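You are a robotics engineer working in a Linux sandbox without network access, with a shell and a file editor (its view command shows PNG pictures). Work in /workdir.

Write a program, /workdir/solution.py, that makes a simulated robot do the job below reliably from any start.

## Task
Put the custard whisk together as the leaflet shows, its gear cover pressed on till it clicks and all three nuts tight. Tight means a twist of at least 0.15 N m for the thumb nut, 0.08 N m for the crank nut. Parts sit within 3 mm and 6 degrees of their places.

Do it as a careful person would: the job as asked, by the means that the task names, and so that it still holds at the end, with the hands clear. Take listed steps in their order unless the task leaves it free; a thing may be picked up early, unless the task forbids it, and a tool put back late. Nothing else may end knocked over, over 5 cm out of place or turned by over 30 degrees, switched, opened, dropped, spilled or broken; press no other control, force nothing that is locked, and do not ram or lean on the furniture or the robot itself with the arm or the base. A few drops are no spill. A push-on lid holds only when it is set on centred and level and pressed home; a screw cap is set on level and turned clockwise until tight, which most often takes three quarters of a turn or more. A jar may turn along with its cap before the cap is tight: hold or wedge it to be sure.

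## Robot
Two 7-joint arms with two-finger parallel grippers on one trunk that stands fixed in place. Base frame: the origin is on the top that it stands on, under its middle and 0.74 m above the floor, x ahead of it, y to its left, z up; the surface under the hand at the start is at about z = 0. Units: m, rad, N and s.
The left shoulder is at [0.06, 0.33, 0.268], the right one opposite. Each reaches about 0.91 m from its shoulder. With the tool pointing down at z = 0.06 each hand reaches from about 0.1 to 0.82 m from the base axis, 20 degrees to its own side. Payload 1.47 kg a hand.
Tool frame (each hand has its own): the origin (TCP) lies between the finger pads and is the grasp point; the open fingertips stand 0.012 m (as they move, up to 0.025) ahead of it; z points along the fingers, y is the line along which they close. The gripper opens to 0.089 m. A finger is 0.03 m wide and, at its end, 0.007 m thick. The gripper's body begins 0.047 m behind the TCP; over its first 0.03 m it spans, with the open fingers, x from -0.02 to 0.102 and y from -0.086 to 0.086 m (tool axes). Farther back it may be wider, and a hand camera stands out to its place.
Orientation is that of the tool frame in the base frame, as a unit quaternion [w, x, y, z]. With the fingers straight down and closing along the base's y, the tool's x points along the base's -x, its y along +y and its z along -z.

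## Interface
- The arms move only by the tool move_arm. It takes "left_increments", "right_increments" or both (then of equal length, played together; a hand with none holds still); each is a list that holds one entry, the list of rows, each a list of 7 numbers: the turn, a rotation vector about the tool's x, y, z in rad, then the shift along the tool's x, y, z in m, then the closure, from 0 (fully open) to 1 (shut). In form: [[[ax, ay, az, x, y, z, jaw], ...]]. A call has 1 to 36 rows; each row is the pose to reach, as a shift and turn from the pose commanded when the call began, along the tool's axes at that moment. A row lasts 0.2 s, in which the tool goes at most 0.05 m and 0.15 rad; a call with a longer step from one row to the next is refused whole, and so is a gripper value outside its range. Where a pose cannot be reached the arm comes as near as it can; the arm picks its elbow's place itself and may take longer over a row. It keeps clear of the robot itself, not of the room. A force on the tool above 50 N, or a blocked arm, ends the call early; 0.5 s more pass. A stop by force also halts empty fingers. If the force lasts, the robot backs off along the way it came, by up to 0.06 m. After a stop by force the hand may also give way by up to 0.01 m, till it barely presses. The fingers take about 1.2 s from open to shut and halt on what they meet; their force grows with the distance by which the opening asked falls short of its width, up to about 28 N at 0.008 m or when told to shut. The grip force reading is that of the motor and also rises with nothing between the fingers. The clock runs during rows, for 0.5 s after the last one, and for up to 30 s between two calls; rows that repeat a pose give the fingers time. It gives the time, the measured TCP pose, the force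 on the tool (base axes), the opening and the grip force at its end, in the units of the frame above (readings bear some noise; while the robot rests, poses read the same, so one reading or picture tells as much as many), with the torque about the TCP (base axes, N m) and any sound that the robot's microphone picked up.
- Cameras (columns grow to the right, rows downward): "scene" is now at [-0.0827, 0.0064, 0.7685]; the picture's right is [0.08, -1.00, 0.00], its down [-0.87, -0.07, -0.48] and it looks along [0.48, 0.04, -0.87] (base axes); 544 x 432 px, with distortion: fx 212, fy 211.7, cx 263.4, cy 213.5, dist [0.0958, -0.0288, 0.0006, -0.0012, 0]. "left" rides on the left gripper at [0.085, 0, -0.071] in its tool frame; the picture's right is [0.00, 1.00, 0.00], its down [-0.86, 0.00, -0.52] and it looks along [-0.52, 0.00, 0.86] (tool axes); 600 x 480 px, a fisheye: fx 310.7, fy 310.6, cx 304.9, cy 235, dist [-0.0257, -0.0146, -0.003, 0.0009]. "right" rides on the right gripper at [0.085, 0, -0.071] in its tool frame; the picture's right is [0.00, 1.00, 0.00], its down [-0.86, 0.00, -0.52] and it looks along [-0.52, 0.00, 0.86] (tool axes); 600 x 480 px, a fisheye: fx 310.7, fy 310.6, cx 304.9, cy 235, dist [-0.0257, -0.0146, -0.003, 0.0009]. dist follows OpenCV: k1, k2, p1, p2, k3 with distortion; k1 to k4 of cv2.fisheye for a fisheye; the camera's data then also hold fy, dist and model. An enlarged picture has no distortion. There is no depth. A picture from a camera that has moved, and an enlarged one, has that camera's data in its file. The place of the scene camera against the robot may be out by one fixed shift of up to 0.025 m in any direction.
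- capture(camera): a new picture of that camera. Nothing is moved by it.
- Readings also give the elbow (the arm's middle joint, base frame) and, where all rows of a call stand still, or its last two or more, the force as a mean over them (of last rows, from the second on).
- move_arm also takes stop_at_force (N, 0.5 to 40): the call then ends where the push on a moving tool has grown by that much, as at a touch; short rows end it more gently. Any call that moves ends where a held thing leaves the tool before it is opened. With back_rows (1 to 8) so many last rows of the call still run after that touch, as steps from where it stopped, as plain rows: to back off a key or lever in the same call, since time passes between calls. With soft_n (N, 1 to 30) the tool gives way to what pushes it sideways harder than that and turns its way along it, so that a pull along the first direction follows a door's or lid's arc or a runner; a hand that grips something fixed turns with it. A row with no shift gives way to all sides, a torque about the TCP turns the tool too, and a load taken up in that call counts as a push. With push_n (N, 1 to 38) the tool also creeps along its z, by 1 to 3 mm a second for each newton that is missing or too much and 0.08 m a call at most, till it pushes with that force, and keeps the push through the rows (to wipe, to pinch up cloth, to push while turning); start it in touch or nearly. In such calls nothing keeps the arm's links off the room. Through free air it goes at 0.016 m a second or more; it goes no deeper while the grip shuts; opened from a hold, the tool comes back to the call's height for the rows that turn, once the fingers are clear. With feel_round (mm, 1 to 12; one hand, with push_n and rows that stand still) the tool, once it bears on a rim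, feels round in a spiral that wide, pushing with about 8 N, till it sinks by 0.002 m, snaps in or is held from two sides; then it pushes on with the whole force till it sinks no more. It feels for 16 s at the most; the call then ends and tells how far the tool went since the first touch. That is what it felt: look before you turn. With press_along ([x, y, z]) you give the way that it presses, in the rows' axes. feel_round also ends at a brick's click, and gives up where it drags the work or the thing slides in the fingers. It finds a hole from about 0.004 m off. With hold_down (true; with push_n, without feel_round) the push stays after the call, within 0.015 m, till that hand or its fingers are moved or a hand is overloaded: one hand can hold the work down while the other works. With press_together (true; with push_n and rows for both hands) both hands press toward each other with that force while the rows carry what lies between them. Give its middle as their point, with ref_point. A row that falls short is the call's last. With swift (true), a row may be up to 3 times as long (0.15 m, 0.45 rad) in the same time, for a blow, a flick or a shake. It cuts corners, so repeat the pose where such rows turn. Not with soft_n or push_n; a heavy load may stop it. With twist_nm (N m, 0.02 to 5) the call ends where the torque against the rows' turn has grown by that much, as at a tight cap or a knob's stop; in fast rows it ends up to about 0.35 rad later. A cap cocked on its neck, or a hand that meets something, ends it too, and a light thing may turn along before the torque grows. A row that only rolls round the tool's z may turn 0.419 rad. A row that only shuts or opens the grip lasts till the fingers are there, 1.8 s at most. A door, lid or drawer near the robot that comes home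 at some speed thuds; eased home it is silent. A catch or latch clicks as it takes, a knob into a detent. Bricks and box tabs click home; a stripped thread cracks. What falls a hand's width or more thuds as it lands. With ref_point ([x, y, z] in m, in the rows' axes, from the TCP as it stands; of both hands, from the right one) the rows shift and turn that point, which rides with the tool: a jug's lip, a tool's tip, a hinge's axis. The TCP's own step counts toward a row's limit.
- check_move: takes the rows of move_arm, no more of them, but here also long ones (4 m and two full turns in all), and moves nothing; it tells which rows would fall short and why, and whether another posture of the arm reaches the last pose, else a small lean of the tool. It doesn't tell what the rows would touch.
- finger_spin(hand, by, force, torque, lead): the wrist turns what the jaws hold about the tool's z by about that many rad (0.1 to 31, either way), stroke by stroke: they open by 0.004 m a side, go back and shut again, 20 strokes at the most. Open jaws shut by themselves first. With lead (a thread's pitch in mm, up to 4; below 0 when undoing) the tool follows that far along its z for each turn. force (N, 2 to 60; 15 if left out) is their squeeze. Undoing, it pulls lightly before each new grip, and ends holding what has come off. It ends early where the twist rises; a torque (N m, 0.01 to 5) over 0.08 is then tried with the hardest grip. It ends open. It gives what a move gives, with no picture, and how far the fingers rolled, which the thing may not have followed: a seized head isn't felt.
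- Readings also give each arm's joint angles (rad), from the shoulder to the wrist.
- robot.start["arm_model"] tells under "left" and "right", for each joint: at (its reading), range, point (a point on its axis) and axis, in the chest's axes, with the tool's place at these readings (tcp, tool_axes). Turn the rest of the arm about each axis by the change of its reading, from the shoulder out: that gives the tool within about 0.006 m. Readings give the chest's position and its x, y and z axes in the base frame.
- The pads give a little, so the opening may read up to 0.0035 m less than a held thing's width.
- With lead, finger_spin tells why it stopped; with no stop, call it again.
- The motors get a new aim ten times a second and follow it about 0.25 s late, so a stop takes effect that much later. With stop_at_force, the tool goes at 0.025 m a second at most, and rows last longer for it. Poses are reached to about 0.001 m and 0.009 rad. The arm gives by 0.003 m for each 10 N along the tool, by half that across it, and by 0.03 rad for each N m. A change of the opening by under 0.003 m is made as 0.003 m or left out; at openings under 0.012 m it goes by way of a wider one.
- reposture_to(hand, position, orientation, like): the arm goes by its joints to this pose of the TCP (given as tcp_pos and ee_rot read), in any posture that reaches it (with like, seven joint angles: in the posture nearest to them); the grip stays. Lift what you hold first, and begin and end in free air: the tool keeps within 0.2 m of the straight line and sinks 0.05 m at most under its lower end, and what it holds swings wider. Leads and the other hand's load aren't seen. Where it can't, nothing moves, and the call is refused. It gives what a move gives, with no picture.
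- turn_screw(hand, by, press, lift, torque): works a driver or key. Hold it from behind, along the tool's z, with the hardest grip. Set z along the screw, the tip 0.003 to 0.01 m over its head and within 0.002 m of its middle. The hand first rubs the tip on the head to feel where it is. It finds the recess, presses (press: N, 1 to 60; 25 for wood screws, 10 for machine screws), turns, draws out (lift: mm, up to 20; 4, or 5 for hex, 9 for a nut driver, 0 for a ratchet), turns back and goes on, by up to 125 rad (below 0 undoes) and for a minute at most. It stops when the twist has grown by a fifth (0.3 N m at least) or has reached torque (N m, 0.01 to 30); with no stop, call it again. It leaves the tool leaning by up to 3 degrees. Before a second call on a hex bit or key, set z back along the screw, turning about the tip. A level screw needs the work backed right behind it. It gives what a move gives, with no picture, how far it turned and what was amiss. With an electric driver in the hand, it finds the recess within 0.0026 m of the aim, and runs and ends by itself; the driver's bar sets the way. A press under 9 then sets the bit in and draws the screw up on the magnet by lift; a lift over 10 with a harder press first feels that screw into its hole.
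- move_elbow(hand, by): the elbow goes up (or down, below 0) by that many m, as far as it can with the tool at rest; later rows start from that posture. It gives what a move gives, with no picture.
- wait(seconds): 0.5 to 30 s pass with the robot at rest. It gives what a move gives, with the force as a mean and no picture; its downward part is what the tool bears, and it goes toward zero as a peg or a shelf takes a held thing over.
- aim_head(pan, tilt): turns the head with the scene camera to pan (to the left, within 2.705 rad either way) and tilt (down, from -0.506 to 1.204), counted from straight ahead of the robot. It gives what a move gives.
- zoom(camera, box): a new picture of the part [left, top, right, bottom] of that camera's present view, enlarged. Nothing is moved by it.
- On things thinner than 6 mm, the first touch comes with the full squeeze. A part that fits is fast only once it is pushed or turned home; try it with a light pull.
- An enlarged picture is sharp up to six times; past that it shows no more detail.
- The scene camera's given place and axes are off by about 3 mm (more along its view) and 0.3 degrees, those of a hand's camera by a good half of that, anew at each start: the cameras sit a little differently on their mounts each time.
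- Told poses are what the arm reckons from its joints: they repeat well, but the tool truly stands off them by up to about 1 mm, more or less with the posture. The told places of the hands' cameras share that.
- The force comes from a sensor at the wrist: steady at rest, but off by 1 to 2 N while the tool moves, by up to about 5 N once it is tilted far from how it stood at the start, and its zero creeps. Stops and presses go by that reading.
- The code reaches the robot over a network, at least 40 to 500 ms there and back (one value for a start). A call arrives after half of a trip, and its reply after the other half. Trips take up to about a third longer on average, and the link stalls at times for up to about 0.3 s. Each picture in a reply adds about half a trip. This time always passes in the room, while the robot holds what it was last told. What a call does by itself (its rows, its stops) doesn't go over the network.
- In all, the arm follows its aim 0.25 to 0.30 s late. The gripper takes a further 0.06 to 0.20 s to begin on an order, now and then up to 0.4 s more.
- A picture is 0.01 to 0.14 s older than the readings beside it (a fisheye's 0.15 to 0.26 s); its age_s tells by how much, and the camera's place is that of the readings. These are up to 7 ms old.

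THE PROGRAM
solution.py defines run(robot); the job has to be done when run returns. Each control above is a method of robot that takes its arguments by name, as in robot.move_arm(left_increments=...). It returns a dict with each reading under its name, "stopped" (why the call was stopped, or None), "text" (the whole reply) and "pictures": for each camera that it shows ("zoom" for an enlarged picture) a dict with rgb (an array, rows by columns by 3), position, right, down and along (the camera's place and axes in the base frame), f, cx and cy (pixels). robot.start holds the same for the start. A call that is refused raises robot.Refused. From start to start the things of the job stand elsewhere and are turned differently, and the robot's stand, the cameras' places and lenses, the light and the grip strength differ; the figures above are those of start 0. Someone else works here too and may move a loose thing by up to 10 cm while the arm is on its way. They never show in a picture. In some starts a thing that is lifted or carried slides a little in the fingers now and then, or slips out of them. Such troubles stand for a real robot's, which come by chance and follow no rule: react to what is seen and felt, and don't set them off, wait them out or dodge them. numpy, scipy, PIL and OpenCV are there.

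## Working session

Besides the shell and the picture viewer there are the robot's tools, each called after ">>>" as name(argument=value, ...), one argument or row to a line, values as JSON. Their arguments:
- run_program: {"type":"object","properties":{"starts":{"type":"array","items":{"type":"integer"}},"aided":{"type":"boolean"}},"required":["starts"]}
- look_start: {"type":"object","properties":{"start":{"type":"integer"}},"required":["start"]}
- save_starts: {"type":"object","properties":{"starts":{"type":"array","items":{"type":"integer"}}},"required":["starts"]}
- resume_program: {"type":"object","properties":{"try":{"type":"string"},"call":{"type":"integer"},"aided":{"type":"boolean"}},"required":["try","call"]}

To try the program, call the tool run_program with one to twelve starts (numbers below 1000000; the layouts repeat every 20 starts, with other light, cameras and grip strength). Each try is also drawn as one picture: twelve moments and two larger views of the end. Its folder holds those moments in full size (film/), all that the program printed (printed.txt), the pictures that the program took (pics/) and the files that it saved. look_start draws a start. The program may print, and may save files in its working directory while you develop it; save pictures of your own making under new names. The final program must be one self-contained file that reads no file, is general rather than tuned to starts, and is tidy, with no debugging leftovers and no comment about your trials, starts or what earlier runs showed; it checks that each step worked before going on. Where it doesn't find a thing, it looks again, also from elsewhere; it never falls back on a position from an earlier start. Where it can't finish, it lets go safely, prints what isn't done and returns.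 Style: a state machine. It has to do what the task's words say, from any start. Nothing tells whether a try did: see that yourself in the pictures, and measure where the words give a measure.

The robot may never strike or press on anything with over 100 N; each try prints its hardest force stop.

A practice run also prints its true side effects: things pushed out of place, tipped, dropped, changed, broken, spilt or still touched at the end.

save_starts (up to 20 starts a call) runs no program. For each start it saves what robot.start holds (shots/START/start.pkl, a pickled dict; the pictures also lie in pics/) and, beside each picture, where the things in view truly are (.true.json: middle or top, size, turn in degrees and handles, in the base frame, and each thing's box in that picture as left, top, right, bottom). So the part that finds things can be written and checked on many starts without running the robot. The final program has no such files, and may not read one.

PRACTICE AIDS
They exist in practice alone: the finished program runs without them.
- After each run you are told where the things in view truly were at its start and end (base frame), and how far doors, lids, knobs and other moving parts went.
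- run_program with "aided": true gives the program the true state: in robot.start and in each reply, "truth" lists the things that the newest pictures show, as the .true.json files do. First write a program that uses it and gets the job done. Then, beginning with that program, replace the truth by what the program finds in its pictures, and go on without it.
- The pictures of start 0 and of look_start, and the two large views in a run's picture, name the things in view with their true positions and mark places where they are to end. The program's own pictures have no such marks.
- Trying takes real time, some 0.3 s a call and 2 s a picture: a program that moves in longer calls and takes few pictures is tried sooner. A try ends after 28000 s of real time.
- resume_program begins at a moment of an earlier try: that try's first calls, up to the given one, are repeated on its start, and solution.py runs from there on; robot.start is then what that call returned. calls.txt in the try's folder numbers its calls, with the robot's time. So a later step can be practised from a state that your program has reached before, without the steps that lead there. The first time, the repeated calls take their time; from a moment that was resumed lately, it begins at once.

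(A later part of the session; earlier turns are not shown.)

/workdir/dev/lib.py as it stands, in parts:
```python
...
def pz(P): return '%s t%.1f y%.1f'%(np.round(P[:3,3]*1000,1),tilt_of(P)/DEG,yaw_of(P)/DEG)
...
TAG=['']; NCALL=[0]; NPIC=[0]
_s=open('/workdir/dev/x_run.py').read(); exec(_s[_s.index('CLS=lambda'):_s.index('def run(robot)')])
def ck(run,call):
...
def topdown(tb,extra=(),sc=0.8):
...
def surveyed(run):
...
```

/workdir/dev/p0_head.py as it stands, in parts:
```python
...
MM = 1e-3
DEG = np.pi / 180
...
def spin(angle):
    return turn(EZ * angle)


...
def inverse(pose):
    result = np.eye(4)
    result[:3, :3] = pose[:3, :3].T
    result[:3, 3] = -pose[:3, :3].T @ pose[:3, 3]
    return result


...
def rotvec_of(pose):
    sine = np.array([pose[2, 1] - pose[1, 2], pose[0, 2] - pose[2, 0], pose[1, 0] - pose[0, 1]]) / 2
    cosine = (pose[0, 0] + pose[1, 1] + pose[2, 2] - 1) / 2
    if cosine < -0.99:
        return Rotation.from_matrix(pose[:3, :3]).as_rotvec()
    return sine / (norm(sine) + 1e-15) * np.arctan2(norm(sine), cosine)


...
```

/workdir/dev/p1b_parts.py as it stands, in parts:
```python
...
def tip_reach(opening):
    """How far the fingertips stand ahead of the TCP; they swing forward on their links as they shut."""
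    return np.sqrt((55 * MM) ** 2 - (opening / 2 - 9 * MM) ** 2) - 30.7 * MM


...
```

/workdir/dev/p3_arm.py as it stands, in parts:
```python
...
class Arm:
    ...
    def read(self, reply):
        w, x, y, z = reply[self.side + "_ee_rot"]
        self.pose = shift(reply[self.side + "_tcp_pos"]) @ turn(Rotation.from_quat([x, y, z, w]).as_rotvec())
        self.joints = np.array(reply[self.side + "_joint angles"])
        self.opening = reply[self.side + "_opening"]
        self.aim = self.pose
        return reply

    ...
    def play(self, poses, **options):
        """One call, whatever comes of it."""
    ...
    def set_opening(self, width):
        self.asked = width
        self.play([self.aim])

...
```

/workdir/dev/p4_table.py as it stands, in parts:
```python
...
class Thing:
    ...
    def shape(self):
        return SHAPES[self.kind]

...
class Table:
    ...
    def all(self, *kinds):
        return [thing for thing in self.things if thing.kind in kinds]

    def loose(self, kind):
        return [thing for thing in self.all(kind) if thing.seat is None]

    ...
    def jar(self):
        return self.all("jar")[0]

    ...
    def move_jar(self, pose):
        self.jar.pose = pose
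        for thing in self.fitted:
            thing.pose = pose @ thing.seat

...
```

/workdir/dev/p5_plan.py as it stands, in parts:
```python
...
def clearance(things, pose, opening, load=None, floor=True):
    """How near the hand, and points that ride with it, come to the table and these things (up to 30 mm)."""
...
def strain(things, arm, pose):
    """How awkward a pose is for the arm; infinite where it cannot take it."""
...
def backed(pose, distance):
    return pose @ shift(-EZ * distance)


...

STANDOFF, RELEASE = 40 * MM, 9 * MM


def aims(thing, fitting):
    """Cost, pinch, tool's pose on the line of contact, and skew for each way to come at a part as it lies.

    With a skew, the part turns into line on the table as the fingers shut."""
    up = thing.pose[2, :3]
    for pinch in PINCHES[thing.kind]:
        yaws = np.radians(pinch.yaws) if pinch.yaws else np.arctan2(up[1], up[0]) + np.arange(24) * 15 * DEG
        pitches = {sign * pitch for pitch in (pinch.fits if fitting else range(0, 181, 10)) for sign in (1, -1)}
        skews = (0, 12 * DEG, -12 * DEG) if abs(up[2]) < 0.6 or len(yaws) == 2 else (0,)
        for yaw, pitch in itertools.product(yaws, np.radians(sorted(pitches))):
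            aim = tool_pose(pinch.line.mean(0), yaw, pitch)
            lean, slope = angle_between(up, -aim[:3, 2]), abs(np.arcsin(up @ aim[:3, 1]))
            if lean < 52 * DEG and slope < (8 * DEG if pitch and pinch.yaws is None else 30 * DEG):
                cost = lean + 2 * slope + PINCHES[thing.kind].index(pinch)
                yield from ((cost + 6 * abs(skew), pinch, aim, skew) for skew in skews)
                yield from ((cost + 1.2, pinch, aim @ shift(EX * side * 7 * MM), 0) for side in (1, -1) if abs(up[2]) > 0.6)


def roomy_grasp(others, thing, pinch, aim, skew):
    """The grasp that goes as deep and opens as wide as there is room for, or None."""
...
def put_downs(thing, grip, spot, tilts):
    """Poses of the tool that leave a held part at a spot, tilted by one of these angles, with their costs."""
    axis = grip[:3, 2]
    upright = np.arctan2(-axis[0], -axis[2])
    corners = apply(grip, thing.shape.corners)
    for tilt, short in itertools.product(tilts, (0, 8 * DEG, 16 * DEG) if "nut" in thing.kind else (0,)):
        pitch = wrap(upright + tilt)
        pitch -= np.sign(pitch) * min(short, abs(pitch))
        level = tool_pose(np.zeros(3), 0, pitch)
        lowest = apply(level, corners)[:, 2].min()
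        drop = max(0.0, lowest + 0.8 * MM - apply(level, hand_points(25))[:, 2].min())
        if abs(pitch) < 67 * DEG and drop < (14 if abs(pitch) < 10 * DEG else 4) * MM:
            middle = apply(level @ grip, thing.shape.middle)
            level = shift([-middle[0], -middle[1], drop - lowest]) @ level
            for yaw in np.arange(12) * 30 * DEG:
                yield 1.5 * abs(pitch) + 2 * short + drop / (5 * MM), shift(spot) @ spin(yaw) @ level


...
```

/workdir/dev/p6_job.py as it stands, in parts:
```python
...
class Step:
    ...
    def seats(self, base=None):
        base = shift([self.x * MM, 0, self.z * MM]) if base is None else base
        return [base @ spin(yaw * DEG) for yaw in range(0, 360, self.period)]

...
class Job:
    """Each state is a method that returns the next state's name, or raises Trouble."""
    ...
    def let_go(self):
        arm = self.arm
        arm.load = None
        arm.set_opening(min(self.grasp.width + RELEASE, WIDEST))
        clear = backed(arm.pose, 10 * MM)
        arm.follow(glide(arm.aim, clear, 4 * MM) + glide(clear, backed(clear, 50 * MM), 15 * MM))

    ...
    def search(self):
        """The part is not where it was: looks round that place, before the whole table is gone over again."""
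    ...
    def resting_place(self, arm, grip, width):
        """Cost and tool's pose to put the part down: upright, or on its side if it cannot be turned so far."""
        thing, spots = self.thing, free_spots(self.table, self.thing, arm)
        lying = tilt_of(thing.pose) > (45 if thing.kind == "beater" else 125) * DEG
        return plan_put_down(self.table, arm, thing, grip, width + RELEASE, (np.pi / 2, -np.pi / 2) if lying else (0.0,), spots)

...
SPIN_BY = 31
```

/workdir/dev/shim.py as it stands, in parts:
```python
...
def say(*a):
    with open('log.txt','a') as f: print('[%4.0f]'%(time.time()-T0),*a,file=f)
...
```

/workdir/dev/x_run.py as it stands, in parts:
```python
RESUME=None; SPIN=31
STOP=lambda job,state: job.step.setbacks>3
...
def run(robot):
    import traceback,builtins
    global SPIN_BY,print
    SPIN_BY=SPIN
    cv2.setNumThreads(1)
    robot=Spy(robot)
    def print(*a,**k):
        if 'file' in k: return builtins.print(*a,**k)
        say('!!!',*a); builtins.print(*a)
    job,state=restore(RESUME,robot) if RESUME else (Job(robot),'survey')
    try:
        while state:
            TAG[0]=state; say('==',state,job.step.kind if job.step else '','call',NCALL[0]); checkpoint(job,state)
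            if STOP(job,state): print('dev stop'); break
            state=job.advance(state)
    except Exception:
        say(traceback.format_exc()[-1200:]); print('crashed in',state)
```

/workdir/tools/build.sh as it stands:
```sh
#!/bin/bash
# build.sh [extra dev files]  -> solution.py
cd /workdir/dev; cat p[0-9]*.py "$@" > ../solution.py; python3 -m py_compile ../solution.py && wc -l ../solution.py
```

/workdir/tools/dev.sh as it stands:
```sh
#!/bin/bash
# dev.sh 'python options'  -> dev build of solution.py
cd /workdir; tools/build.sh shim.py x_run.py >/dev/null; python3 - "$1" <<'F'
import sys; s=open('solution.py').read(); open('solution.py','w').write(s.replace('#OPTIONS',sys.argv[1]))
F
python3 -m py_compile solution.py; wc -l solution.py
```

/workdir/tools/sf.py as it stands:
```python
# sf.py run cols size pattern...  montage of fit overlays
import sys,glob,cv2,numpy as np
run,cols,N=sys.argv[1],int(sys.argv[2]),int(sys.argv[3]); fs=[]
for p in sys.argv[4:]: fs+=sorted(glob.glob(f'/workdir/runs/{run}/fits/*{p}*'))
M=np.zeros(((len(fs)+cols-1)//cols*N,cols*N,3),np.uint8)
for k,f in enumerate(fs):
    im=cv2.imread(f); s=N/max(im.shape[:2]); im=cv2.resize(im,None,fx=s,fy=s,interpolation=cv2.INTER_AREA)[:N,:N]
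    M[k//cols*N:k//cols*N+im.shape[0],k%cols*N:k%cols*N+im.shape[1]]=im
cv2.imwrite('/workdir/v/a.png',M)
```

```bash
cd /workdir && grep -v ' zoom ' runs/011_start10/log.txt | sed "s/'press_along': \[[^]]*\]//; s/the commanded pose now lies on the row's line, as far along as the tool got//; s/the force on the tool changed by as much as was asked/force/" | cut -c1-330 | grep -vE '^\[ *[0-9]+\] #[0-9]+ [LR] [0-9]+  dt'; cat /tmp/plan.txt | cut -c1-150
```

```text
[ 662] == press cover call 246
[ 687] #247 R 33 {'stop_at_force': 28} dt25.0 [377.7  68.7 122.8] F [ 0.  -2.   1.1] M [ 0.1  -0.05  0.  ] op58.0 q7 -0.63 ['heard: snap', "stopped in row 22 (right hand): force; "]
[ 687]    height 2.9 snap
[ 687] == release cover call 247
[ 692] == check cover call 249
[ 696]    whisk [0.44] [378.6  69.3   1.2] t0.4 y91.5
[ 697]    seated cover [0.69] [377.7  69.3  92.3] t0.2 y91.4
[ 697]    sits [-0.3  0.4 -0.4] t0.6 y-0.1
[ 697] == choose cover call 250
[ 697] == look crank call 250
[ 705]    look crank [0.66] [314.8 -88.2  11.2] t0.8 y-44.1
[ 705] == plan crank call 252
[ 726] plan left fitting False cost 1.13 open 42 pitch 20 [320.4 -93.9  39.4] t160.0 y135.9
[ 726] == pick crank call 253
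[ 734]    pick crank [0.55 0.28] [316.5 -89.5  11.8] t0.1 y-43.8
[ 734]    moved 2.2 mm 0.3 deg
[ 738] #258 L 9 {'stop_at_force': 6} dt2.5 [322.1 -94.6  41.3] F [-0.2 -0.2  0.2] M [ 0.   -0.04  0.  ] op42.4 q7 0.47 
[ 744] == put_down crank call 260
[ 751]    held crank [0.48] [ 286.7 -136.9   50.5] t2.0 y-60.2
[ 751]    grip change 1 [-1.   -0.02 -1.07] [ 0.28 -2.   -0.02]
[ 759] #264 L 11 {'stop_at_force': 5} dt3.6 [ 291.3 -143.    40.8] F [-0.5 -0.1  1. ] M [ 0.08 -0.03  0.  ] op24.4 q7 0.35 ["stopped in row 9 (left hand): force; "]
[ 762] == choose crank call 266
[ 762] == look crank call 266
[ 777]    look crank [0.61] [ 286.4 -135.2   11. ] t0.6 y-60.5
[ 777] == plan crank call 270
[ 783] plan left fitting True cost 0.38 open 42 pitch -0 [ 286.3 -135.4   37. ] t180.0 y-119.5
[ 783] == pick crank call 271
[ 793]    pick crank [0.67 0.27] [ 287.4 -136.3   12.6] t0.2 y-60.2
[ 793]    moved 2.3 mm 0.3 deg
[ 797] #276 L 9 {'stop_at_force': 6} dt2.0 [ 287.3 -136.6   38.6] F [-0.4 -0.1  0.1] M [ 0.02 -0.08  0.02] op42.8 q7 0.48 
[ 802] == carry crank call 278
[ 809]    held crank [0.58] [377.   69.  174.5] t0.8 y-87.8
[ 809]    grip change 1 [ 0.4  -0.05  0.79] [ 0.05 -0.36 -0.38]
[ 810]    whisk [0.63] [379.5  67.2   2.2] t0.9 y91.6
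[ 810] == align crank call 280
[ 816]    held crank [0.58] [376.8  66.9 160.9] t0.8 y-88.4
[ 816]    grip change 1 [ 0.41 -0.05  0.79] [ 0.05 -0.37 -0.39]
[ 817]    whisk [0.53] [379.4  67.4   2.2] t0.9 y91.6
[ 817]    peg large gear [0.] [377.9  67.4  97.7] t0.9 y1.6
[ 817]    off by 1.31 mm 0.16 deg [ 0.71  0.56 -0.95]
[ 817] == insert crank call 282
[ 835] #285 L 20 {'stop_at_force': 7} dt12.0 [377.7  67.5 148.5] F [-0.3  0.2  0.8] M [ 0.05 -0.02  0.03] op24.4 q7 -0.99 ["stopped in row 17 (left hand): force; "]
[ 835]    height 0.9 lateral [ 0.59 -0.56]
[ 835] == square_up crank call 285
[ 836] == release crank call 285
[ 840] == check crank call 287
[ 844]    whisk [0.52] [379.3  67.4   1.8] t0.8 y91.5
[ 845]    seated crank [0.64] [377.9  67.3 121.6] t2.0 y-88.1
[ 845]    sits [0.3 0.3 1.3] t2.2 y0.4
[ 845] == choose crank call 288
[ 845] == look crank nut call 288
[ 855]    look crank nut [0.33] [ 274.9 -343.4    9.2] t1.8 y-8.0
[ 855] == plan crank nut call 291
[ 862] plan right fitting False cost 0.38 open 41 pitch 10 [ 278.  -343.4   37.9] t170.0 y177.8
[ 862] == pick crank nut call 291
[ 871]    pick crank nut [0.] [ 276.4 -343.4    9.1] t6.3 y-8.0
[ 871]    moved 1.5 mm 0.0 deg
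[ 871] !!! crank nut: the crank nut does not lie as it did
[ 871] == look crank nut call 293
[ 878]    look crank nut [0.05] [ 280.  -334.9   12. ] t28.4 y-179.3
[ 878] == search crank nut call 295
[ 878] !!! crank nut: the crank nut is not where it was
[ 885]    crank nut [0.58] [ 327.1 -300.4    7.1] t2.7 y-120.9
[ 885] == choose crank nut call 297
[ 885] == look crank nut call 297
[ 891]    look crank nut [0.32] [ 327.  -302.5   10.7] t0.9 y-116.6
[ 891] == plan crank nut call 299
[ 892] plan right fitting True cost 0.38 open 41 pitch -0 [ 327.1 -302.4   39.5] t180.0 y172.9
[ 892] == pick crank nut call 299
[ 897]    pick crank nut [0.35 0.31] [ 327.3 -302.    11.2] t0.4 y-115.0
[ 897]    moved 0.6 mm 1.5 deg
[ 901] #303 R 9 {'stop_at_force': 6} dt2.1 [ 327.2 -302.2   39.8] F [-0.5 -0.2 -0.8] M [ 0.04 -0.06 -0.01] op40.4 q7 -0.05 
[ 906] == carry crank nut call 305
[ 922]    held crank nut [0.43] [377.6  67.  172.6] t0.8 y-13.1
[ 923]    grip change 1 [-0.78 -0.09  0.75] [ 0.1   0.65 -0.26]
[ 923]    whisk [0.57] [378.4  68.9   1.3] t0.5 y91.4
[ 923] == align crank nut call 308
[ 929]    held crank nut [0.39] [376.4  69.6 158.8] t0.3 y-13.2
[ 929]    grip change 1 [-0.46 -0.14  0.38] [ 0.28  0.54 -0.82]
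[ 930]    whisk [0.47] [378.3  68.3   0.6] t0.4 y91.4
[ 930]    off by 2.21 mm 0.48 deg [ 0.86 -1.49 -1.39]
[ 930] == insert crank nut call 310
[ 941] #312 R 10 {'stop_at_force': 7} dt8.6 [377.6  69.1 167.3] F [ 0.2  0.3 -0.4] M [ 0.08 -0.02 -0.02] op22.4 q7 -0.96 ["stopped in row 9 (right hand): force; "]
[ 941]    height 7.1 lateral [0.74 0.19]
[ 941] == screw crank nut call 312
[1119] #316 R finger_spin {'by': 31, 'lead': 1.0, 'torque': 0.14} dt172.0 [378.9  68.7 164.1] F [-0.1 -0.4 -0.6] M [ 0.06 -0.02 -0.03] op34.4 q7 2.68 ['fingers rolled: 19.373', 'strokes: 7']
[1119]    height 4.3 None {'left_mean force': [-0.08, -0.22, 0.61], 'right_mean force': [-0.17, -0.26, -0.57], 'fingers rolled': 19.373, 'strokes': 7}
[1275] #317 R finger_spin {'by': 31, 'lead': 1.0, 'torque': 0.14} dt156.2 [378.6  68.3 162.1] F [-0.5  0.  -0.4] M [ 0.01 -0.07 -0.02] op34.4 q7 2.68 ['fingers rolled: 15.708', 'strokes: 6']
[1275]    height 2.3 None {'left_mean force': [-0.41, -0.4, 0.61], 'right_mean force': [-0.39, -0.05, -0.36], 'fingers rolled': 15.708, 'strokes': 6}
[1334] #318 R finger_spin {'by': 31, 'lead': 1.0, 'torque': 0.14} dt58.6 [379.9  67.7 161.6] F [-0.5 -0.2 -0.5] M [ 0.05 -0.07 -0.03] op34.0 q7 1.37 ['fingers rolled: 2.304', 'strokes: 3', 'stopped: the twist at the wrist rose to the torque asked for']
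[1334]    height 1.8 the twist at the wrist rose to the torque asked for {'left_mean force': [-0.28, -0.53, 0.7], 'right_mean force': [-0.42, -0.11, -0.54], 'fingers rolled': 2.304, 'strokes': 3}
[1334] == release crank nut call 318
[1336] == check crank nut call 320
[1339]    whisk [0.55] [379.1  68.3   0.6] t0.1 y92.0
[1340]    seated crank nut [0.36] [379.9  67.7 132.4] t1.8 y155.9
[1340]    sits [-0.7  0.3  1.3] t1.9 y0.1
[1340] == choose crank nut call 321
[1340] == finish crank nut call 321
[1344] == report crank nut call 322
[1344] !!! The whisk is together.
007_start13
  beater [383.6 184.6  20.2] t92.0 y127.4 plan left fitting False cost 0.21 open 26 pitch 90 [390.1 267.5  37.4] t178.0 y85.6
     7.0s
  beater [215.9 339.2  10.9] t0.2 y-0.1 plan left fitting True cost 0.13 open 26 pitch 20 [220.7 339.4 106. ] t159.9 y179.8
  bridge [320.  404.5   9.5] t0.3 y95.1 plan left fitting True cost 0.78 open 76 pitch -0 [320.1 404.4  33.6] t179.7 y-40.2
  thumb nut [325.3 211.4  14.3] t5.9 y-119.7 plan left fitting True cost 0.41 open 43 pitch -0 [324.2 208.6  42.8] t174.1 y-112.2
  thumb nut [125.3 210.4   0.2] t3.7 y-4.4 plan right fitting True cost 0.72 open 43 pitch -0 [116.9 207.6  28.4] t176.3 y-134.7
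     6.6s
  small gear [ 281.5 -240.4   12.8] t5.0 y83.9 plan right fitting True cost 0.38 open 51 pitch -0 [ 283.7 -239.8   38.5] t175.0 y-176.0
  small gear [180.   79.3   3.5] t2.4 y16.7 plan right fitting True cost 0.40 open 51 pitch -0 [178.9  79.3  29.2] t177.6 y35.8
  large gear [ 393.2 -335.4    6.3] t16.8 y47.3 plan right fitting True cost 0.38 open 32 pitch -0 [ 406.8 -333.3   52.1] t163.2 y-149.5
  cover [ 111.8 -107.9    8.8] t5.6 y150.4 plan left fitting True cost 0.27 open 76 pitch -0 [ 109.2 -107.7   36.2] t174.4 y-159.3
  crank [ 148.8 -376.5   15. ] t87.9 y-20.2 plan right fitting False cost 0.63 open 39 pitch -60 [ 190.7 -428.    31.7] t151.9 y86.7
  crank nut [ 305.9 -419.6    2.8] t18.5 y179.9 plan right fitting False cost 0.13 open 41 pitch 20 [ 304.1 -422.5   29.6] t174.9 y63.6
     10.7s
007_start19
  beater [326.  207.7  28.7] t90.4 y86.5 plan right fitting False cost 0.60 open 26 pitch -90 [326.5 215.4  47.7] t179.6 y-94.3
     9.1s
  beater [185.8 365.8   9.5] t68.9 y-14.4 plan left fitting True cost 1.78 open 15 pitch -30 [266.6 338.5  49.6] t141.1 y161.4
  bridge [419.4 391.1   8.8] t0.2 y2.8 plan left fitting True cost 0.63 open 76 pitch -0 [419.4 391.2  31.8] t179.8 y23.9
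  thumb nut [281.4 183.5  11. ] t0.9 y55.2 plan left fitting True cost 0.51 open 43 pitch -0 [281.6 183.1  39.7] t179.1 y90.2
  thumb nut [264.8 422.    9.3] t91.1 y104.1 plan left fitting False cost 0.23 open 43 pitch -80 [261.7 436.8  28.8] t168.9 y-78.1
  small gear [ 317.1 -290.3   11.3] t5.0 y127.4 plan right fitting True cost 0.64 open 51 pitch -0 [ 317.3 -288.    38. ] t175.0 y-77.6
  small gear [ 269.6 -157.9   11.2] t4.1 y13.2 plan right fitting True cost 0.38 open 51 pitch -0 [ 270.3 -159.6   37. ] t175.9 y-61.3
  large gear [ 355.5 -366.8    9.8] t8.0 y-0.4 plan right fitting True cost 0.38 open 32 pitch -0 [ 353.4 -373.1   57.1] t172.0 y-96.0
  cover [ 423.5 -207.3   10.9] t0.9 y91.5 plan right fitting True cost 0.26 open 76 pitch -0 [ 423.2 -207.6   38.4] t179.1 y5.1
  crank [ 444.5 -352.6   11.8] t1.4 y32.1 plan right fitting True cost 0.38 open 42 pitch -0 [ 444.3 -352.    38. ] t178.6 y3.4
  crank nut [ 407.3 -458.8   -0.5] t1.0 y2.0 plan right fitting True cost 0.38 open 41 pitch -0 [ 407.6 -459.2   28.3] t179.0 y103.0
010_start14
  beater [469.8 230.6   1.4] t0.2 y35.3 plan left fitting True cost 0.26 open 26 pitch -0 [469.4 230.6  98.4] t179.8 y176.0
  beater [426.8 396.   29.4] t94.7 y-99.2 plan left fitting True cost 0.14 open 26 pitch 70 [412.6 307.4  39.1] t155.3 y-99.1
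  bridge [478.4 480.4   9.2] t0.8 y30.0 plan left fitting True cost 0.63 open 76 pitch -0 [478.1 480.6  32.2] t179.2 y65.8
  thumb nut [286.  406.6  11.1] t5.0 y-3.0 plan left fitting False cost 1.14 open 43 pitch 20 [282.5 407.2  39.7] t164.8 y-170.1
     21.5s
  thumb nut [469.4 352.1  10.1] t1.8 y121.3 plan left fitting True cost 0.43 open 43 pitch -0 [468.5 352.1  38.8] t178.2 y-174.5
  small gear [ 359.  -161.5   10.9] t10.3 y-115.5 plan right fitting True cost 1.03 open 51 pitch -0 [ 357.9 -166.3   38.3] t169.7 y-89.9
  small gear [ 550.3 -275.7    1.4] t2.9 y12.9 plan right fitting True cost 0.38 open 51 pitch -0 [ 551.3 -274.9   27.1] t177.1 y-114.7
  large gear [ 251.2 -113.3    9.9] t26.1 y-151.5 plan left fitting True cost 0.38 open 32 pitch -0 [ 230.2 -111.9   52.8] t153.9 y-156.2
  cover [437.4 -96.8   9.6] t1.6 y87.1 plan right fitting True cost 2.00 open 65 pitch -0 [436.8 -96.4  37.1] t178.4 y-155.9
  crank [ 323.4 -102.5   10.9] t1.4 y-2.6 plan right fitting True cost 0.41 open 42 pitch -0 [ 323.5 -103.1   37.1] t178.6 y29.3
  crank nut [ 434.2 -266.9    8.7] t3.3 y-8.4 plan right fitting True cost 0.38 open 41 pitch -0 [ 435.6 -267.7   37.4] t176.7 y118.5
007_start0
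  beater [267.7 340.8  10.1] t0.1 y0.5 plan left fitting True cost 0.26 open 26 pitch 10 [270.2 341.  106.2] t169.9 y-173.7
  beater [310.  383.5  25.3] t94.3 y72.4 plan left fitting True cost 0.30 open 26 pitch -70 [332.7 470.8  36.5] t155.7 y-104.6
     5.4s
  bridge [469.5 324.1   7.5] t3.9 y176.4 plan left fitting True cost 0.71 open 76 pitch -0 [471.  324.2  29.5] t176.1 y-170.9
  thumb nut [199.  489.1   0.1] t4.4 y69.5 plan left fitting False cost 0.77 open 43 pitch 20 [202.4 493.8  31.5] t162.8 y-122.1
     10.4s
  thumb nut [389.7 427.1  12.2] t1.2 y1.8 plan left fitting True cost 0.38 open 43 pitch -0 [389.9 426.5  40.9] t178.8 y17.4
  small gear [ 269.9 -210.4    6.5] t7.6 y18.8 plan left fitting True cost 0.88 open 51 pitch -0 [ 268.1 -207.5   35.9] t172.4 y169.0
  small gear [ 246.6 -103.1    3.4] t24.5 y98.2 plan right fitting True cost 0.85 open 51 pitch -0 [244.7 -98.2  31.6] t155.5 y109.2
  large gear [ 285.8 -400.1    3. ] t16.0 y-59.7 plan right fitting True cost 0.38 open 32 pitch -0 [ 288.3 -413.    48.9] t164.0 y81.4
  cover [ 400.5 -228.     7. ] t0.8 y11.6 plan right fitting True cost 0.32 open 76 pitch -0 [ 400.5 -228.4   34.5] t179.2 y-10.2
  crank [ 158.1 -146.5    8.6] t11.7 y-131.2 plan left fitting True cost 0.82 open 42 pitch -0 [ 152.7 -147.6   35.3] t168.3 y-26.2
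  crank nut [ 477.3 -319.6   -4.8] t15.6 y1.2 plan right fitting False cost 0.88 open 41 pitch -10 [ 482.2 -318.7   27.7] t174.4 y-169.5
     9.4s
007_start9
  beater [313.9 370.3  10.5] t0.4 y0.2 plan left fitting True cost 0.26 open 26 pitch -0 [313.8 371.  107.5] t179.6 y4.6
  beater [462.1 297.8  29.2] t94.1 y-94.2 plan left fitting False cost 1.21 open 26 pitch -90 [455.7 214.4  42.3] t175.9 y85.6
     5.7s
  bridge [408.7 434.7  10.6] t0.6 y74.7 plan left fitting True cost 0.69 open 76 pitch -0 [408.6 434.9  33.7] t179.4 y19.2
  thumb nut [270.2 102.7  -0.2] t3.1 y2.8 plan right fitting True cost 0.55 open 43 pitch -0 [268.6 102.9  28.4] t176.9 y53.2
  thumb nut [406.9 202.1   4.3] t6.7 y-179.9 plan right fitting True cost 0.48 open 43 pitch -0 [403.6 202.1  32.8] t173.3 y90.3
     6.6s
  small gear [ 327.2 -217.4    9.2] t2.2 y17.2 plan right fitting True cost 0.41 open 51 pitch -0 [ 327.6 -218.3   35. ] t177.8 y35.2
  small gear [192.2 -40.6   0.3] t1.8 y-46.7 plan right fitting True cost 0.63 open 51 pitch -0 [191.5 -40.2  27. ] t178.2 y81.0
  large gear [ 413.7 -394.5    7.2] t25.7 y-95.9 plan right fitting True cost 0.38 open 32 pitch -0 [ 414.  -415.2   50.3] t154.3 y97.1
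  cover [ 438.6 -216.2    7.8] t1.1 y173.4 plan right fitting True cost 0.26 open 76 pitch -0 [ 438.7 -216.7   35.3] t178.9 y19.9
  crank [ 478.5 -387.8    7.9] t9.9 y1.2 plan right fitting True cost 0.51 open 42 pitch -0 [ 483.2 -388.2   34.7] t170.1 y169.4
  crank nut [ 505.4 -304.    -2.2] t17.3 y154.3 plan right fitting True cost 0.88 open 41 pitch -0 [ 503.7 -300.7   31.1] t162.7 y130.8
007_start17
  beater [484.5 303.9   1.1] t0.3 y4.2 plan left fitting True cost 0.57 open 26 pitch -0 [485.1 304.   98.2] t179.7 y169.1
  beater [340.8 307.2  28.8] t92.1 y-140.7 plan right fitting True cost 0.15 open 26 pitch 70 [271.8 251.2  41.7] t157.9 y-140.9
     5.2s
  bridge [448.8 368.8   7.7] t4.3 y1.0 plan left fitting True cost 0.64 open 76 pitch -0 [450.5 368.9  30.7] t175.7 y-178.7
  thumb nut [271.  482.    1.6] t4.4 y63.7 plan left fitting True cost 0.45 open 43 pitch -0 [271.9 484.   30.2] t175.6 y-114.8
  thumb nut [163.3 -38.7  -4. ] t3.5 y-3.3 plan left fitting True cost 0.64 open 43 pitch -0 [161.4 -38.6  27.6] t176.5 y-94.2
  small gear [ 283.4 -205.6    6.8] t7.1 y22.4 plan left fitting True cost 1.79 open 51 pitch -0 [ 280.8 -203.4   36.2] t172.9 y147.6
  small gear [ 273.  -150.3    7.1] t11.6 y15.1 plan left fitting False cost 1.94 open 51 pitch 10 [ 273.6 -148.3   35.9] t177.7 y146.2
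     16.8s
  large gear [ 280.3 -400.6   -2.5] t4.1 y4.5 plan right fitting True cost 0.38 open 32 pitch -0 [ 281.7 -403.8   45.1] t175.9 y103.5
  cover [ 433.5 -261.3    6.4] t8.1 y148.2 plan right fitting True cost 0.26 open 76 pitch -0 [ 437.4 -261.4   33.6] t171.9 y-150.6
  crank [ 159.  -209.9    8.7] t89.5 y83.8 the crank cannot be taken as it lies
  crank nut [ 288.1 -101.7    5.5] t10.0 y60.8 plan left fitting True cost 0.80 open 41 pitch -0 [291.4 -97.3  36.8] t170.0 y52.3
```

```bash
cd /workdir && cat > /tmp/t3.py <<'F'
exec(open('/workdir/dev/lib.py').read())
job=surveyed('007_start17'); tb=job.table
for step in job.steps[:9]:
    t=tb.loose(step.kind)[0]; t.seat=step.seats()[0]; tb.move_jar(tb.jar.pose)
job.step=job.steps[9]
th=tb.all('crank')[0]; job.thing=th; others=[o for o in tb.things if o is not th]
print(pz(th.pose),th.pose[:3,:3].T)
for cost,pinch,aim,skew in sorted(aims(th,False),key=lambda a:a[0]):
    if skew: continue
    g=roomy_grasp(others,th,pinch,aim,skew); P=th.pose@backed(aim,tip_reach(0.008)-0.003)
    print('%.2f x%d'%(cost,pinch.x),np.round(P[:3,2],2),np.round(P[:3,0],2),g and (round(g.cost,2),[(round(strain(others,a,th.pose@g.pose),2),round((job.resting_place(a,g.grip,g.width) or [9])[0],2)) for a in job.arms]),[(o.kind,round(clearance([o],P,0.03,floor=False)*1000,1)) for o in others if clearance([o],P,0.03,floor=False)<0.006])
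cv2.imwrite('/workdir/v/b.png',topdown(tb)[:,400:])
F
python3 /tmp/t3.py | sed 's/np.float64//g'; python3 tools/sf.py 011_start10 3 400 peg_ seated_crank; python3 -c "
import cv2,numpy as np
a=cv2.imread('/workdir/v/a.png'); b=cv2.imread('/workdir/v/b.png'); M=np.zeros((a.shape[0]+b.shape[0],1200,3),np.uint8); M[:a.shape[0]]=a; M[a.shape[0]:,:b.shape[1]]=b; cv2.imwrite('/workdir/v/a.png',M)"
```

```text
[ 159.  -209.9    8.7] t89.5 y83.8 [[ 0.15  0.99 -0.04]
 [-0.01 -0.04 -1.  ]
 [-0.99  0.15  0.01]]
1.11 x54 [-0.01 -0.04 -1.  ] [-0.99  0.15  0.01] ((0.13), [((0.41), 9), (inf, 9)]) []
1.11 x54 [-0.01 -0.04 -1.  ] [ 0.99 -0.15 -0.01] ((0.13), [((0.41), 9), (inf, 9)]) []
1.25 x54 [ 0.16 -0.06 -0.99] [-0.98  0.14 -0.17] ((0.89), [((0.45), 9), (inf, 9)]) []
1.25 x54 [ 0.16 -0.06 -0.99] [ 0.98 -0.14  0.17] ((0.89), [((0.45), 9), (inf, 9)]) []
1.26 x54 [-0.19 -0.01 -0.98] [-0.97  0.15  0.18] None []
1.26 x54 [-0.19 -0.01 -0.98] [ 0.97 -0.15 -0.18] None []
1.42 x54 [ 0.33 -0.08 -0.94] [-0.93  0.13 -0.33] None []
1.42 x54 [ 0.33 -0.08 -0.94] [ 0.93 -0.13  0.33] None []
1.43 x54 [-0.35  0.02 -0.94] [-0.92  0.15  0.35] None []
1.43 x54 [-0.35  0.02 -0.94] [ 0.92 -0.15 -0.35] None []
1.59 x54 [ 0.48 -0.1  -0.87] [-0.86  0.11 -0.49] None []
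1.59 x54 [ 0.48 -0.1  -0.87] [ 0.86 -0.11  0.49] None []
1.61 x54 [-0.51  0.04 -0.86] [-0.85  0.14  0.51] None []
1.61 x54 [-0.51  0.04 -0.86] [ 0.85 -0.14 -0.51] None [('crank nut', 4.8)]
1.77 x54 [ 0.63 -0.12 -0.77] [-0.77  0.09 -0.64] None []
1.77 x54 [ 0.63 -0.12 -0.77] [ 0.77 -0.09  0.64] None []
1.78 x54 [-0.65  0.07 -0.76] [-0.75  0.14  0.65] None []
1.78 x54 [-0.65  0.07 -0.76] [ 0.75 -0.14 -0.65] None [('board', 1.3)]
1.94 x54 [ 0.75 -0.14 -0.65] [-0.65  0.07 -0.76] None []
1.94 x54 [ 0.75 -0.14 -0.65] [ 0.65 -0.07  0.76] None []
1.96 x54 [-0.77  0.09 -0.64] [-0.63  0.12  0.77] None []
1.96 x54 [-0.77  0.09 -0.64] [ 0.63 -0.12 -0.77] None [('board', -4.4)]
```

View /workdir/v/a.png

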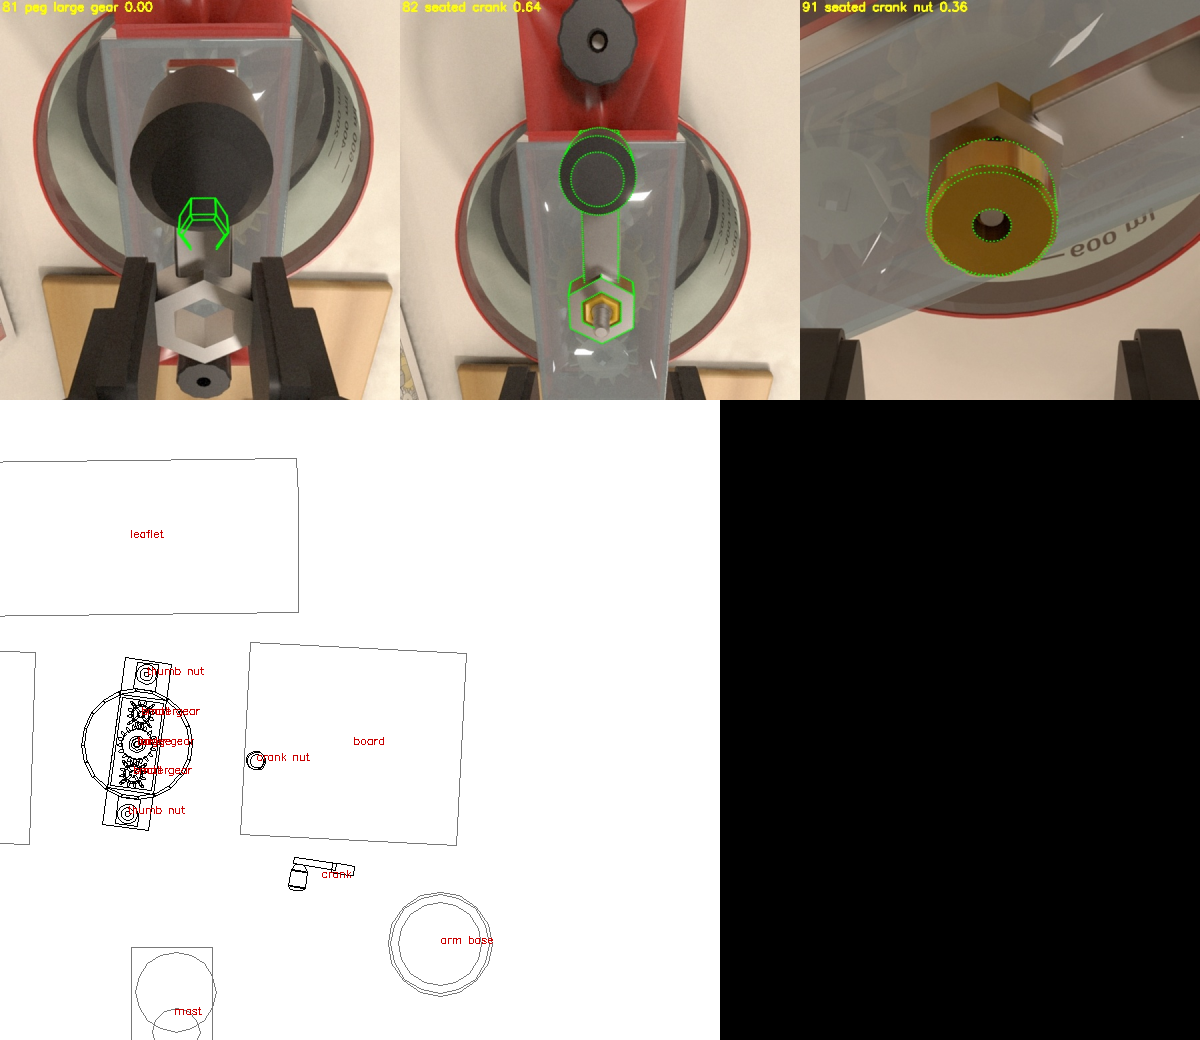

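```bash
cd /workdir && python3 - <<'F'
def sub(path, old, new, count=1):
    s=open(path).read(); assert old in s, (path, old[:60]); open(path,'w').write(s.replace(old,new,count))
p='dev/p5_plan.py'
sub(p," for side in (1, -1) if abs(up[2]) > 0.6)"," for side in (1, -1))")
sub(p,'''(0, 8 * DEG, 16 * DEG) if "nut" in thing.kind else (0,)):''','''np.radians(range(0, RIGHTS_ITSELF.get(thing.kind, 16) + 1, 8))):''')
sub(p,'''STANDOFF, RELEASE = 40 * MM, 9 * MM
''','''STANDOFF, RELEASE = 40 * MM, 9 * MM
RIGHTS_ITSELF = {"beater": 0, "crank": 24}  # from what tilt (degrees) a part that is let go falls flat
''')
p='dev/x_run.py'
sub(p,"    try:\n        while state:","    try:\n        if EXP: EXP(job); state=None\n        while state:")
sub('dev/shim.py',"RESUME=None;","RESUME=None; EXP=None;")
F
cat > /tmp/exp.py <<'F'
RESUME='/workdir/runs/011_start10/ck/0318.pkl'
def EXP(job):
    arm=job.arm; R=job.robot
    arm.set_opening(0.0); P0=arm.pose.copy(); m0=R.wait(seconds=1)[arm.side+'_moment'][2]
    for a in [0.005]*2+[0.02]*3+[-0.02]*3+[-0.01]*4+[-0.03]*8+[0.04]*14:
        arm.aim=arm.pose; r=arm.play([arm.aim@spin(a)]*3)
        say('   step',a,'turned %.3f'%rotvec_of(inverse(P0)@arm.pose)[2],'Mz %.3f'%(r[arm.side+'_moment'][2]-m0),r.get('heard'))
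        if abs(r[arm.side+'_moment'][2]-m0)>0.5: break
    job.table.jar_before=job.table.jar.pose; job.let_go()
F
tools/dev.sh "$(cat /tmp/exp.py)"
```

```text
2083 solution.pyTraceback (most recent call last):
  File "<stdin>", line 12, in <module>
  File "<stdin>", line 2, in sub
AssertionError: ('dev/shim.py', 'RESUME=None;')
```

>>> resume_program(
  try="011_start10",
  call=318,
)

```text
start 10: the program ran to its end; ended at 916 s after 38 calls; force stops 0; side effects: none; picture: runs/012_start10/film.png
truly, at the start (base frame, m): whisk jar middle [0.378, 0.069, 0.053], turned -89.0 degrees; whisk bridge middle [0.478, 0.392, 0.041], turned 12.0 degrees; beater middle [0.222, 0.194, 0.051], turned 45.0 degrees; small gear middle [0.588, -0.339, 0.006], turned 9.0 degrees; beater middle [0.392, 0.318, 0.025], turned 95.0 degrees; small gear middle [0.336, -0.253, 0.016], turned -43.0 degrees; large gear middle [0.439, -0.161, 0.028], turned -36.0 degrees; crank middle [0.333, -0.107, 0.03], turned -44.0 degrees; thumb nut middle [0.211, 0.257, 0.009], turned 85.0 degrees; thumb nut middle [0.262, 0.121, 0.009], turned -148.0 degrees; gear cover middle [0.318, -0.424, 0.013], turned 2.0 degrees; crank nut middle [0.275, -0.343, 0.018], turned -162.0 degrees; gear board middle [0.355, -0.223, 0.005], turned -88.0 degrees; whisk leaflet middle [0.621, 0.043, 0.133], turned -88.0 degrees; beater board middle [0.368, 0.325, 0.014], turned -90.0 degrees
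truly, at the end (base frame, m): whisk jar middle [0.378, 0.069, 0.053], turned -89.0 degrees; whisk bridge middle [0.378, 0.069, 0.113], turned -89.0 degrees; crank middle [0.378, 0.042, 0.138], turned -89.0 degrees; thumb nut middle [0.376, 0.157, 0.107], turned 53.0 degrees; thumb nut middle [0.38, -0.019, 0.107], turned 105.0 degrees; gear cover middle [0.378, 0.069, 0.105], turned 91.0 degrees; crank nut middle [0.378, 0.069, 0.14], turned -62.0 degrees; whisk leaflet middle [0.621, 0.043, 0.133], turned -88.0 degrees; beater board middle [0.368, 0.325, 0.014], turned -90.0 degrees; gear board middle [0.355, -0.223, 0.005], turned -88.0 degrees
```

```bash
cd /workdir && sed -i 's/^RESUME=None; SPIN=31/RESUME=None; EXP=None; SPIN=31/' dev/x_run.py && grep -E 'step|!!!|Error' runs/012_start10/log.txt | cut -c8-100 | paste - - 
```

```text
   step 0.005 turned 0.006 Mz 0.080 None	   step 0.005 turned 0.006 Mz 0.070 None
   step 0.02 turned 0.029 Mz 0.140 None	   step 0.02 turned 0.048 Mz 0.130 None
   step 0.02 turned 0.070 Mz 0.150 None	   step -0.02 turned 0.054 Mz -0.080 None
   step -0.02 turned 0.039 Mz -0.100 None	   step -0.02 turned 0.016 Mz -0.150 None
   step -0.01 turned 0.006 Mz -0.140 None	   step -0.01 turned -0.002 Mz -0.150 None
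   step -0.01 turned -0.016 Mz -0.020 None	   step -0.01 turned -0.022 Mz -0.140 None
   step -0.03 turned -0.051 Mz -0.140 None	   step -0.03 turned -0.082 Mz -0.130 None
   step -0.03 turned -0.112 Mz -0.120 None	   step -0.03 turned -0.146 Mz -0.110 None
   step -0.03 turned -0.175 Mz -0.100 None	   step -0.03 turned -0.203 Mz -0.100 None
   step -0.03 turned -0.239 Mz -0.080 None	   step -0.03 turned -0.263 Mz -0.060 None
   step 0.04 turned -0.231 Mz 0.080 None	   step 0.04 turned -0.193 Mz 0.060 None
   step 0.04 turned -0.150 Mz 0.080 None	   step 0.04 turned -0.112 Mz 0.090 None
   step 0.04 turned -0.071 Mz 0.130 None	   step 0.04 turned -0.035 Mz 0.140 None
   step 0.04 turned 0.008 Mz 0.130 None	   step 0.04 turned 0.049 Mz 0.120 None
   step 0.04 turned 0.084 Mz 0.180 None	   step 0.04 turned 0.126 Mz 0.190 None
   step 0.04 turned 0.170 Mz 0.150 None	   step 0.04 turned 0.210 Mz 0.110 None
   step 0.04 turned 0.250 Mz 0.120 None	   step 0.04 turned 0.284 Mz 0.080 None
```

```bash
cd /workdir && cat > /tmp/opt.py <<'F'
SPIN=1
_screw=Job.screw
def screw(self):
    global SPIN_BY
    full=self.step is self.steps[3]; SPIN_BY=31 if full else 1
    nxt=_screw(self); SPIN_BY=1
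    if full:
        arm=self.arm; arm.set_opening(0.0); P0=arm.pose.copy(); r=self.robot.wait(seconds=1); m0=r[arm.side+'_moment'][2]; out=[]
        for a in [-0.03]*4+[0.03]*12:
            arm.aim=arm.pose; r=arm.play([arm.aim@spin(a)]*2); out.append((rotvec_of(inverse(P0)@arm.pose)[2],r[arm.side+'_moment'][2]-m0))
        say('   TWIST grip %.1f'%r[arm.side+'_finger_force'],' '.join('%.2f:%.2f'%o for o in out))
    return nxt
Job.screw=screw
STOP=lambda job,state: job.step.setbacks>4
F
tools/dev.sh "$(cat /tmp/opt.py)"; cat > tools/lg.py <<'F'
# lg.py run [from-pattern [n]]: compact log
import sys,re
L=open(f'/workdir/runs/{sys.argv[1]}/log.txt').read().split('\n')
L=[l for l in L if ' zoom ' not in l]
def c(l):
    l=re.sub(r"'press_along': \[[^]]*\]",'',l); l=re.sub(r"; the commanded pose[^\"']*(row's line, as far along as the tool got)?",'',l)
    l=l.replace('the force on the tool changed by as much as was asked','force').replace("'stop_at_force'","saf"); l=re.sub(r' dt[0-9.]+','',l); l=re.sub(r' +',' ',l); l=re.sub(r'^\[ *\d+\] ','',l)
    return l[:260]
if len(sys.argv)>2:
    a,b=map(int,sys.argv[2].split('-')); n=0
    for l in L:
        m=re.search(r'#(\d+) |call (\d+)',l)
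        if m: n=int(m.group(1) or m.group(2))
        if a<=n<=b: print(c(l))
else:
    n=0
    for l in L:
        m=re.search(r'#(\d+) |call (\d+)',l)
        if m: n=int(m.group(1) or m.group(2))
        if re.search(r'!!!|TWIST|fitting False|feel_round|Traceback|Error|finger_spin.*stopped',l): print(n,c(l)[:230])
F
```

```text
2088 solution.py
```

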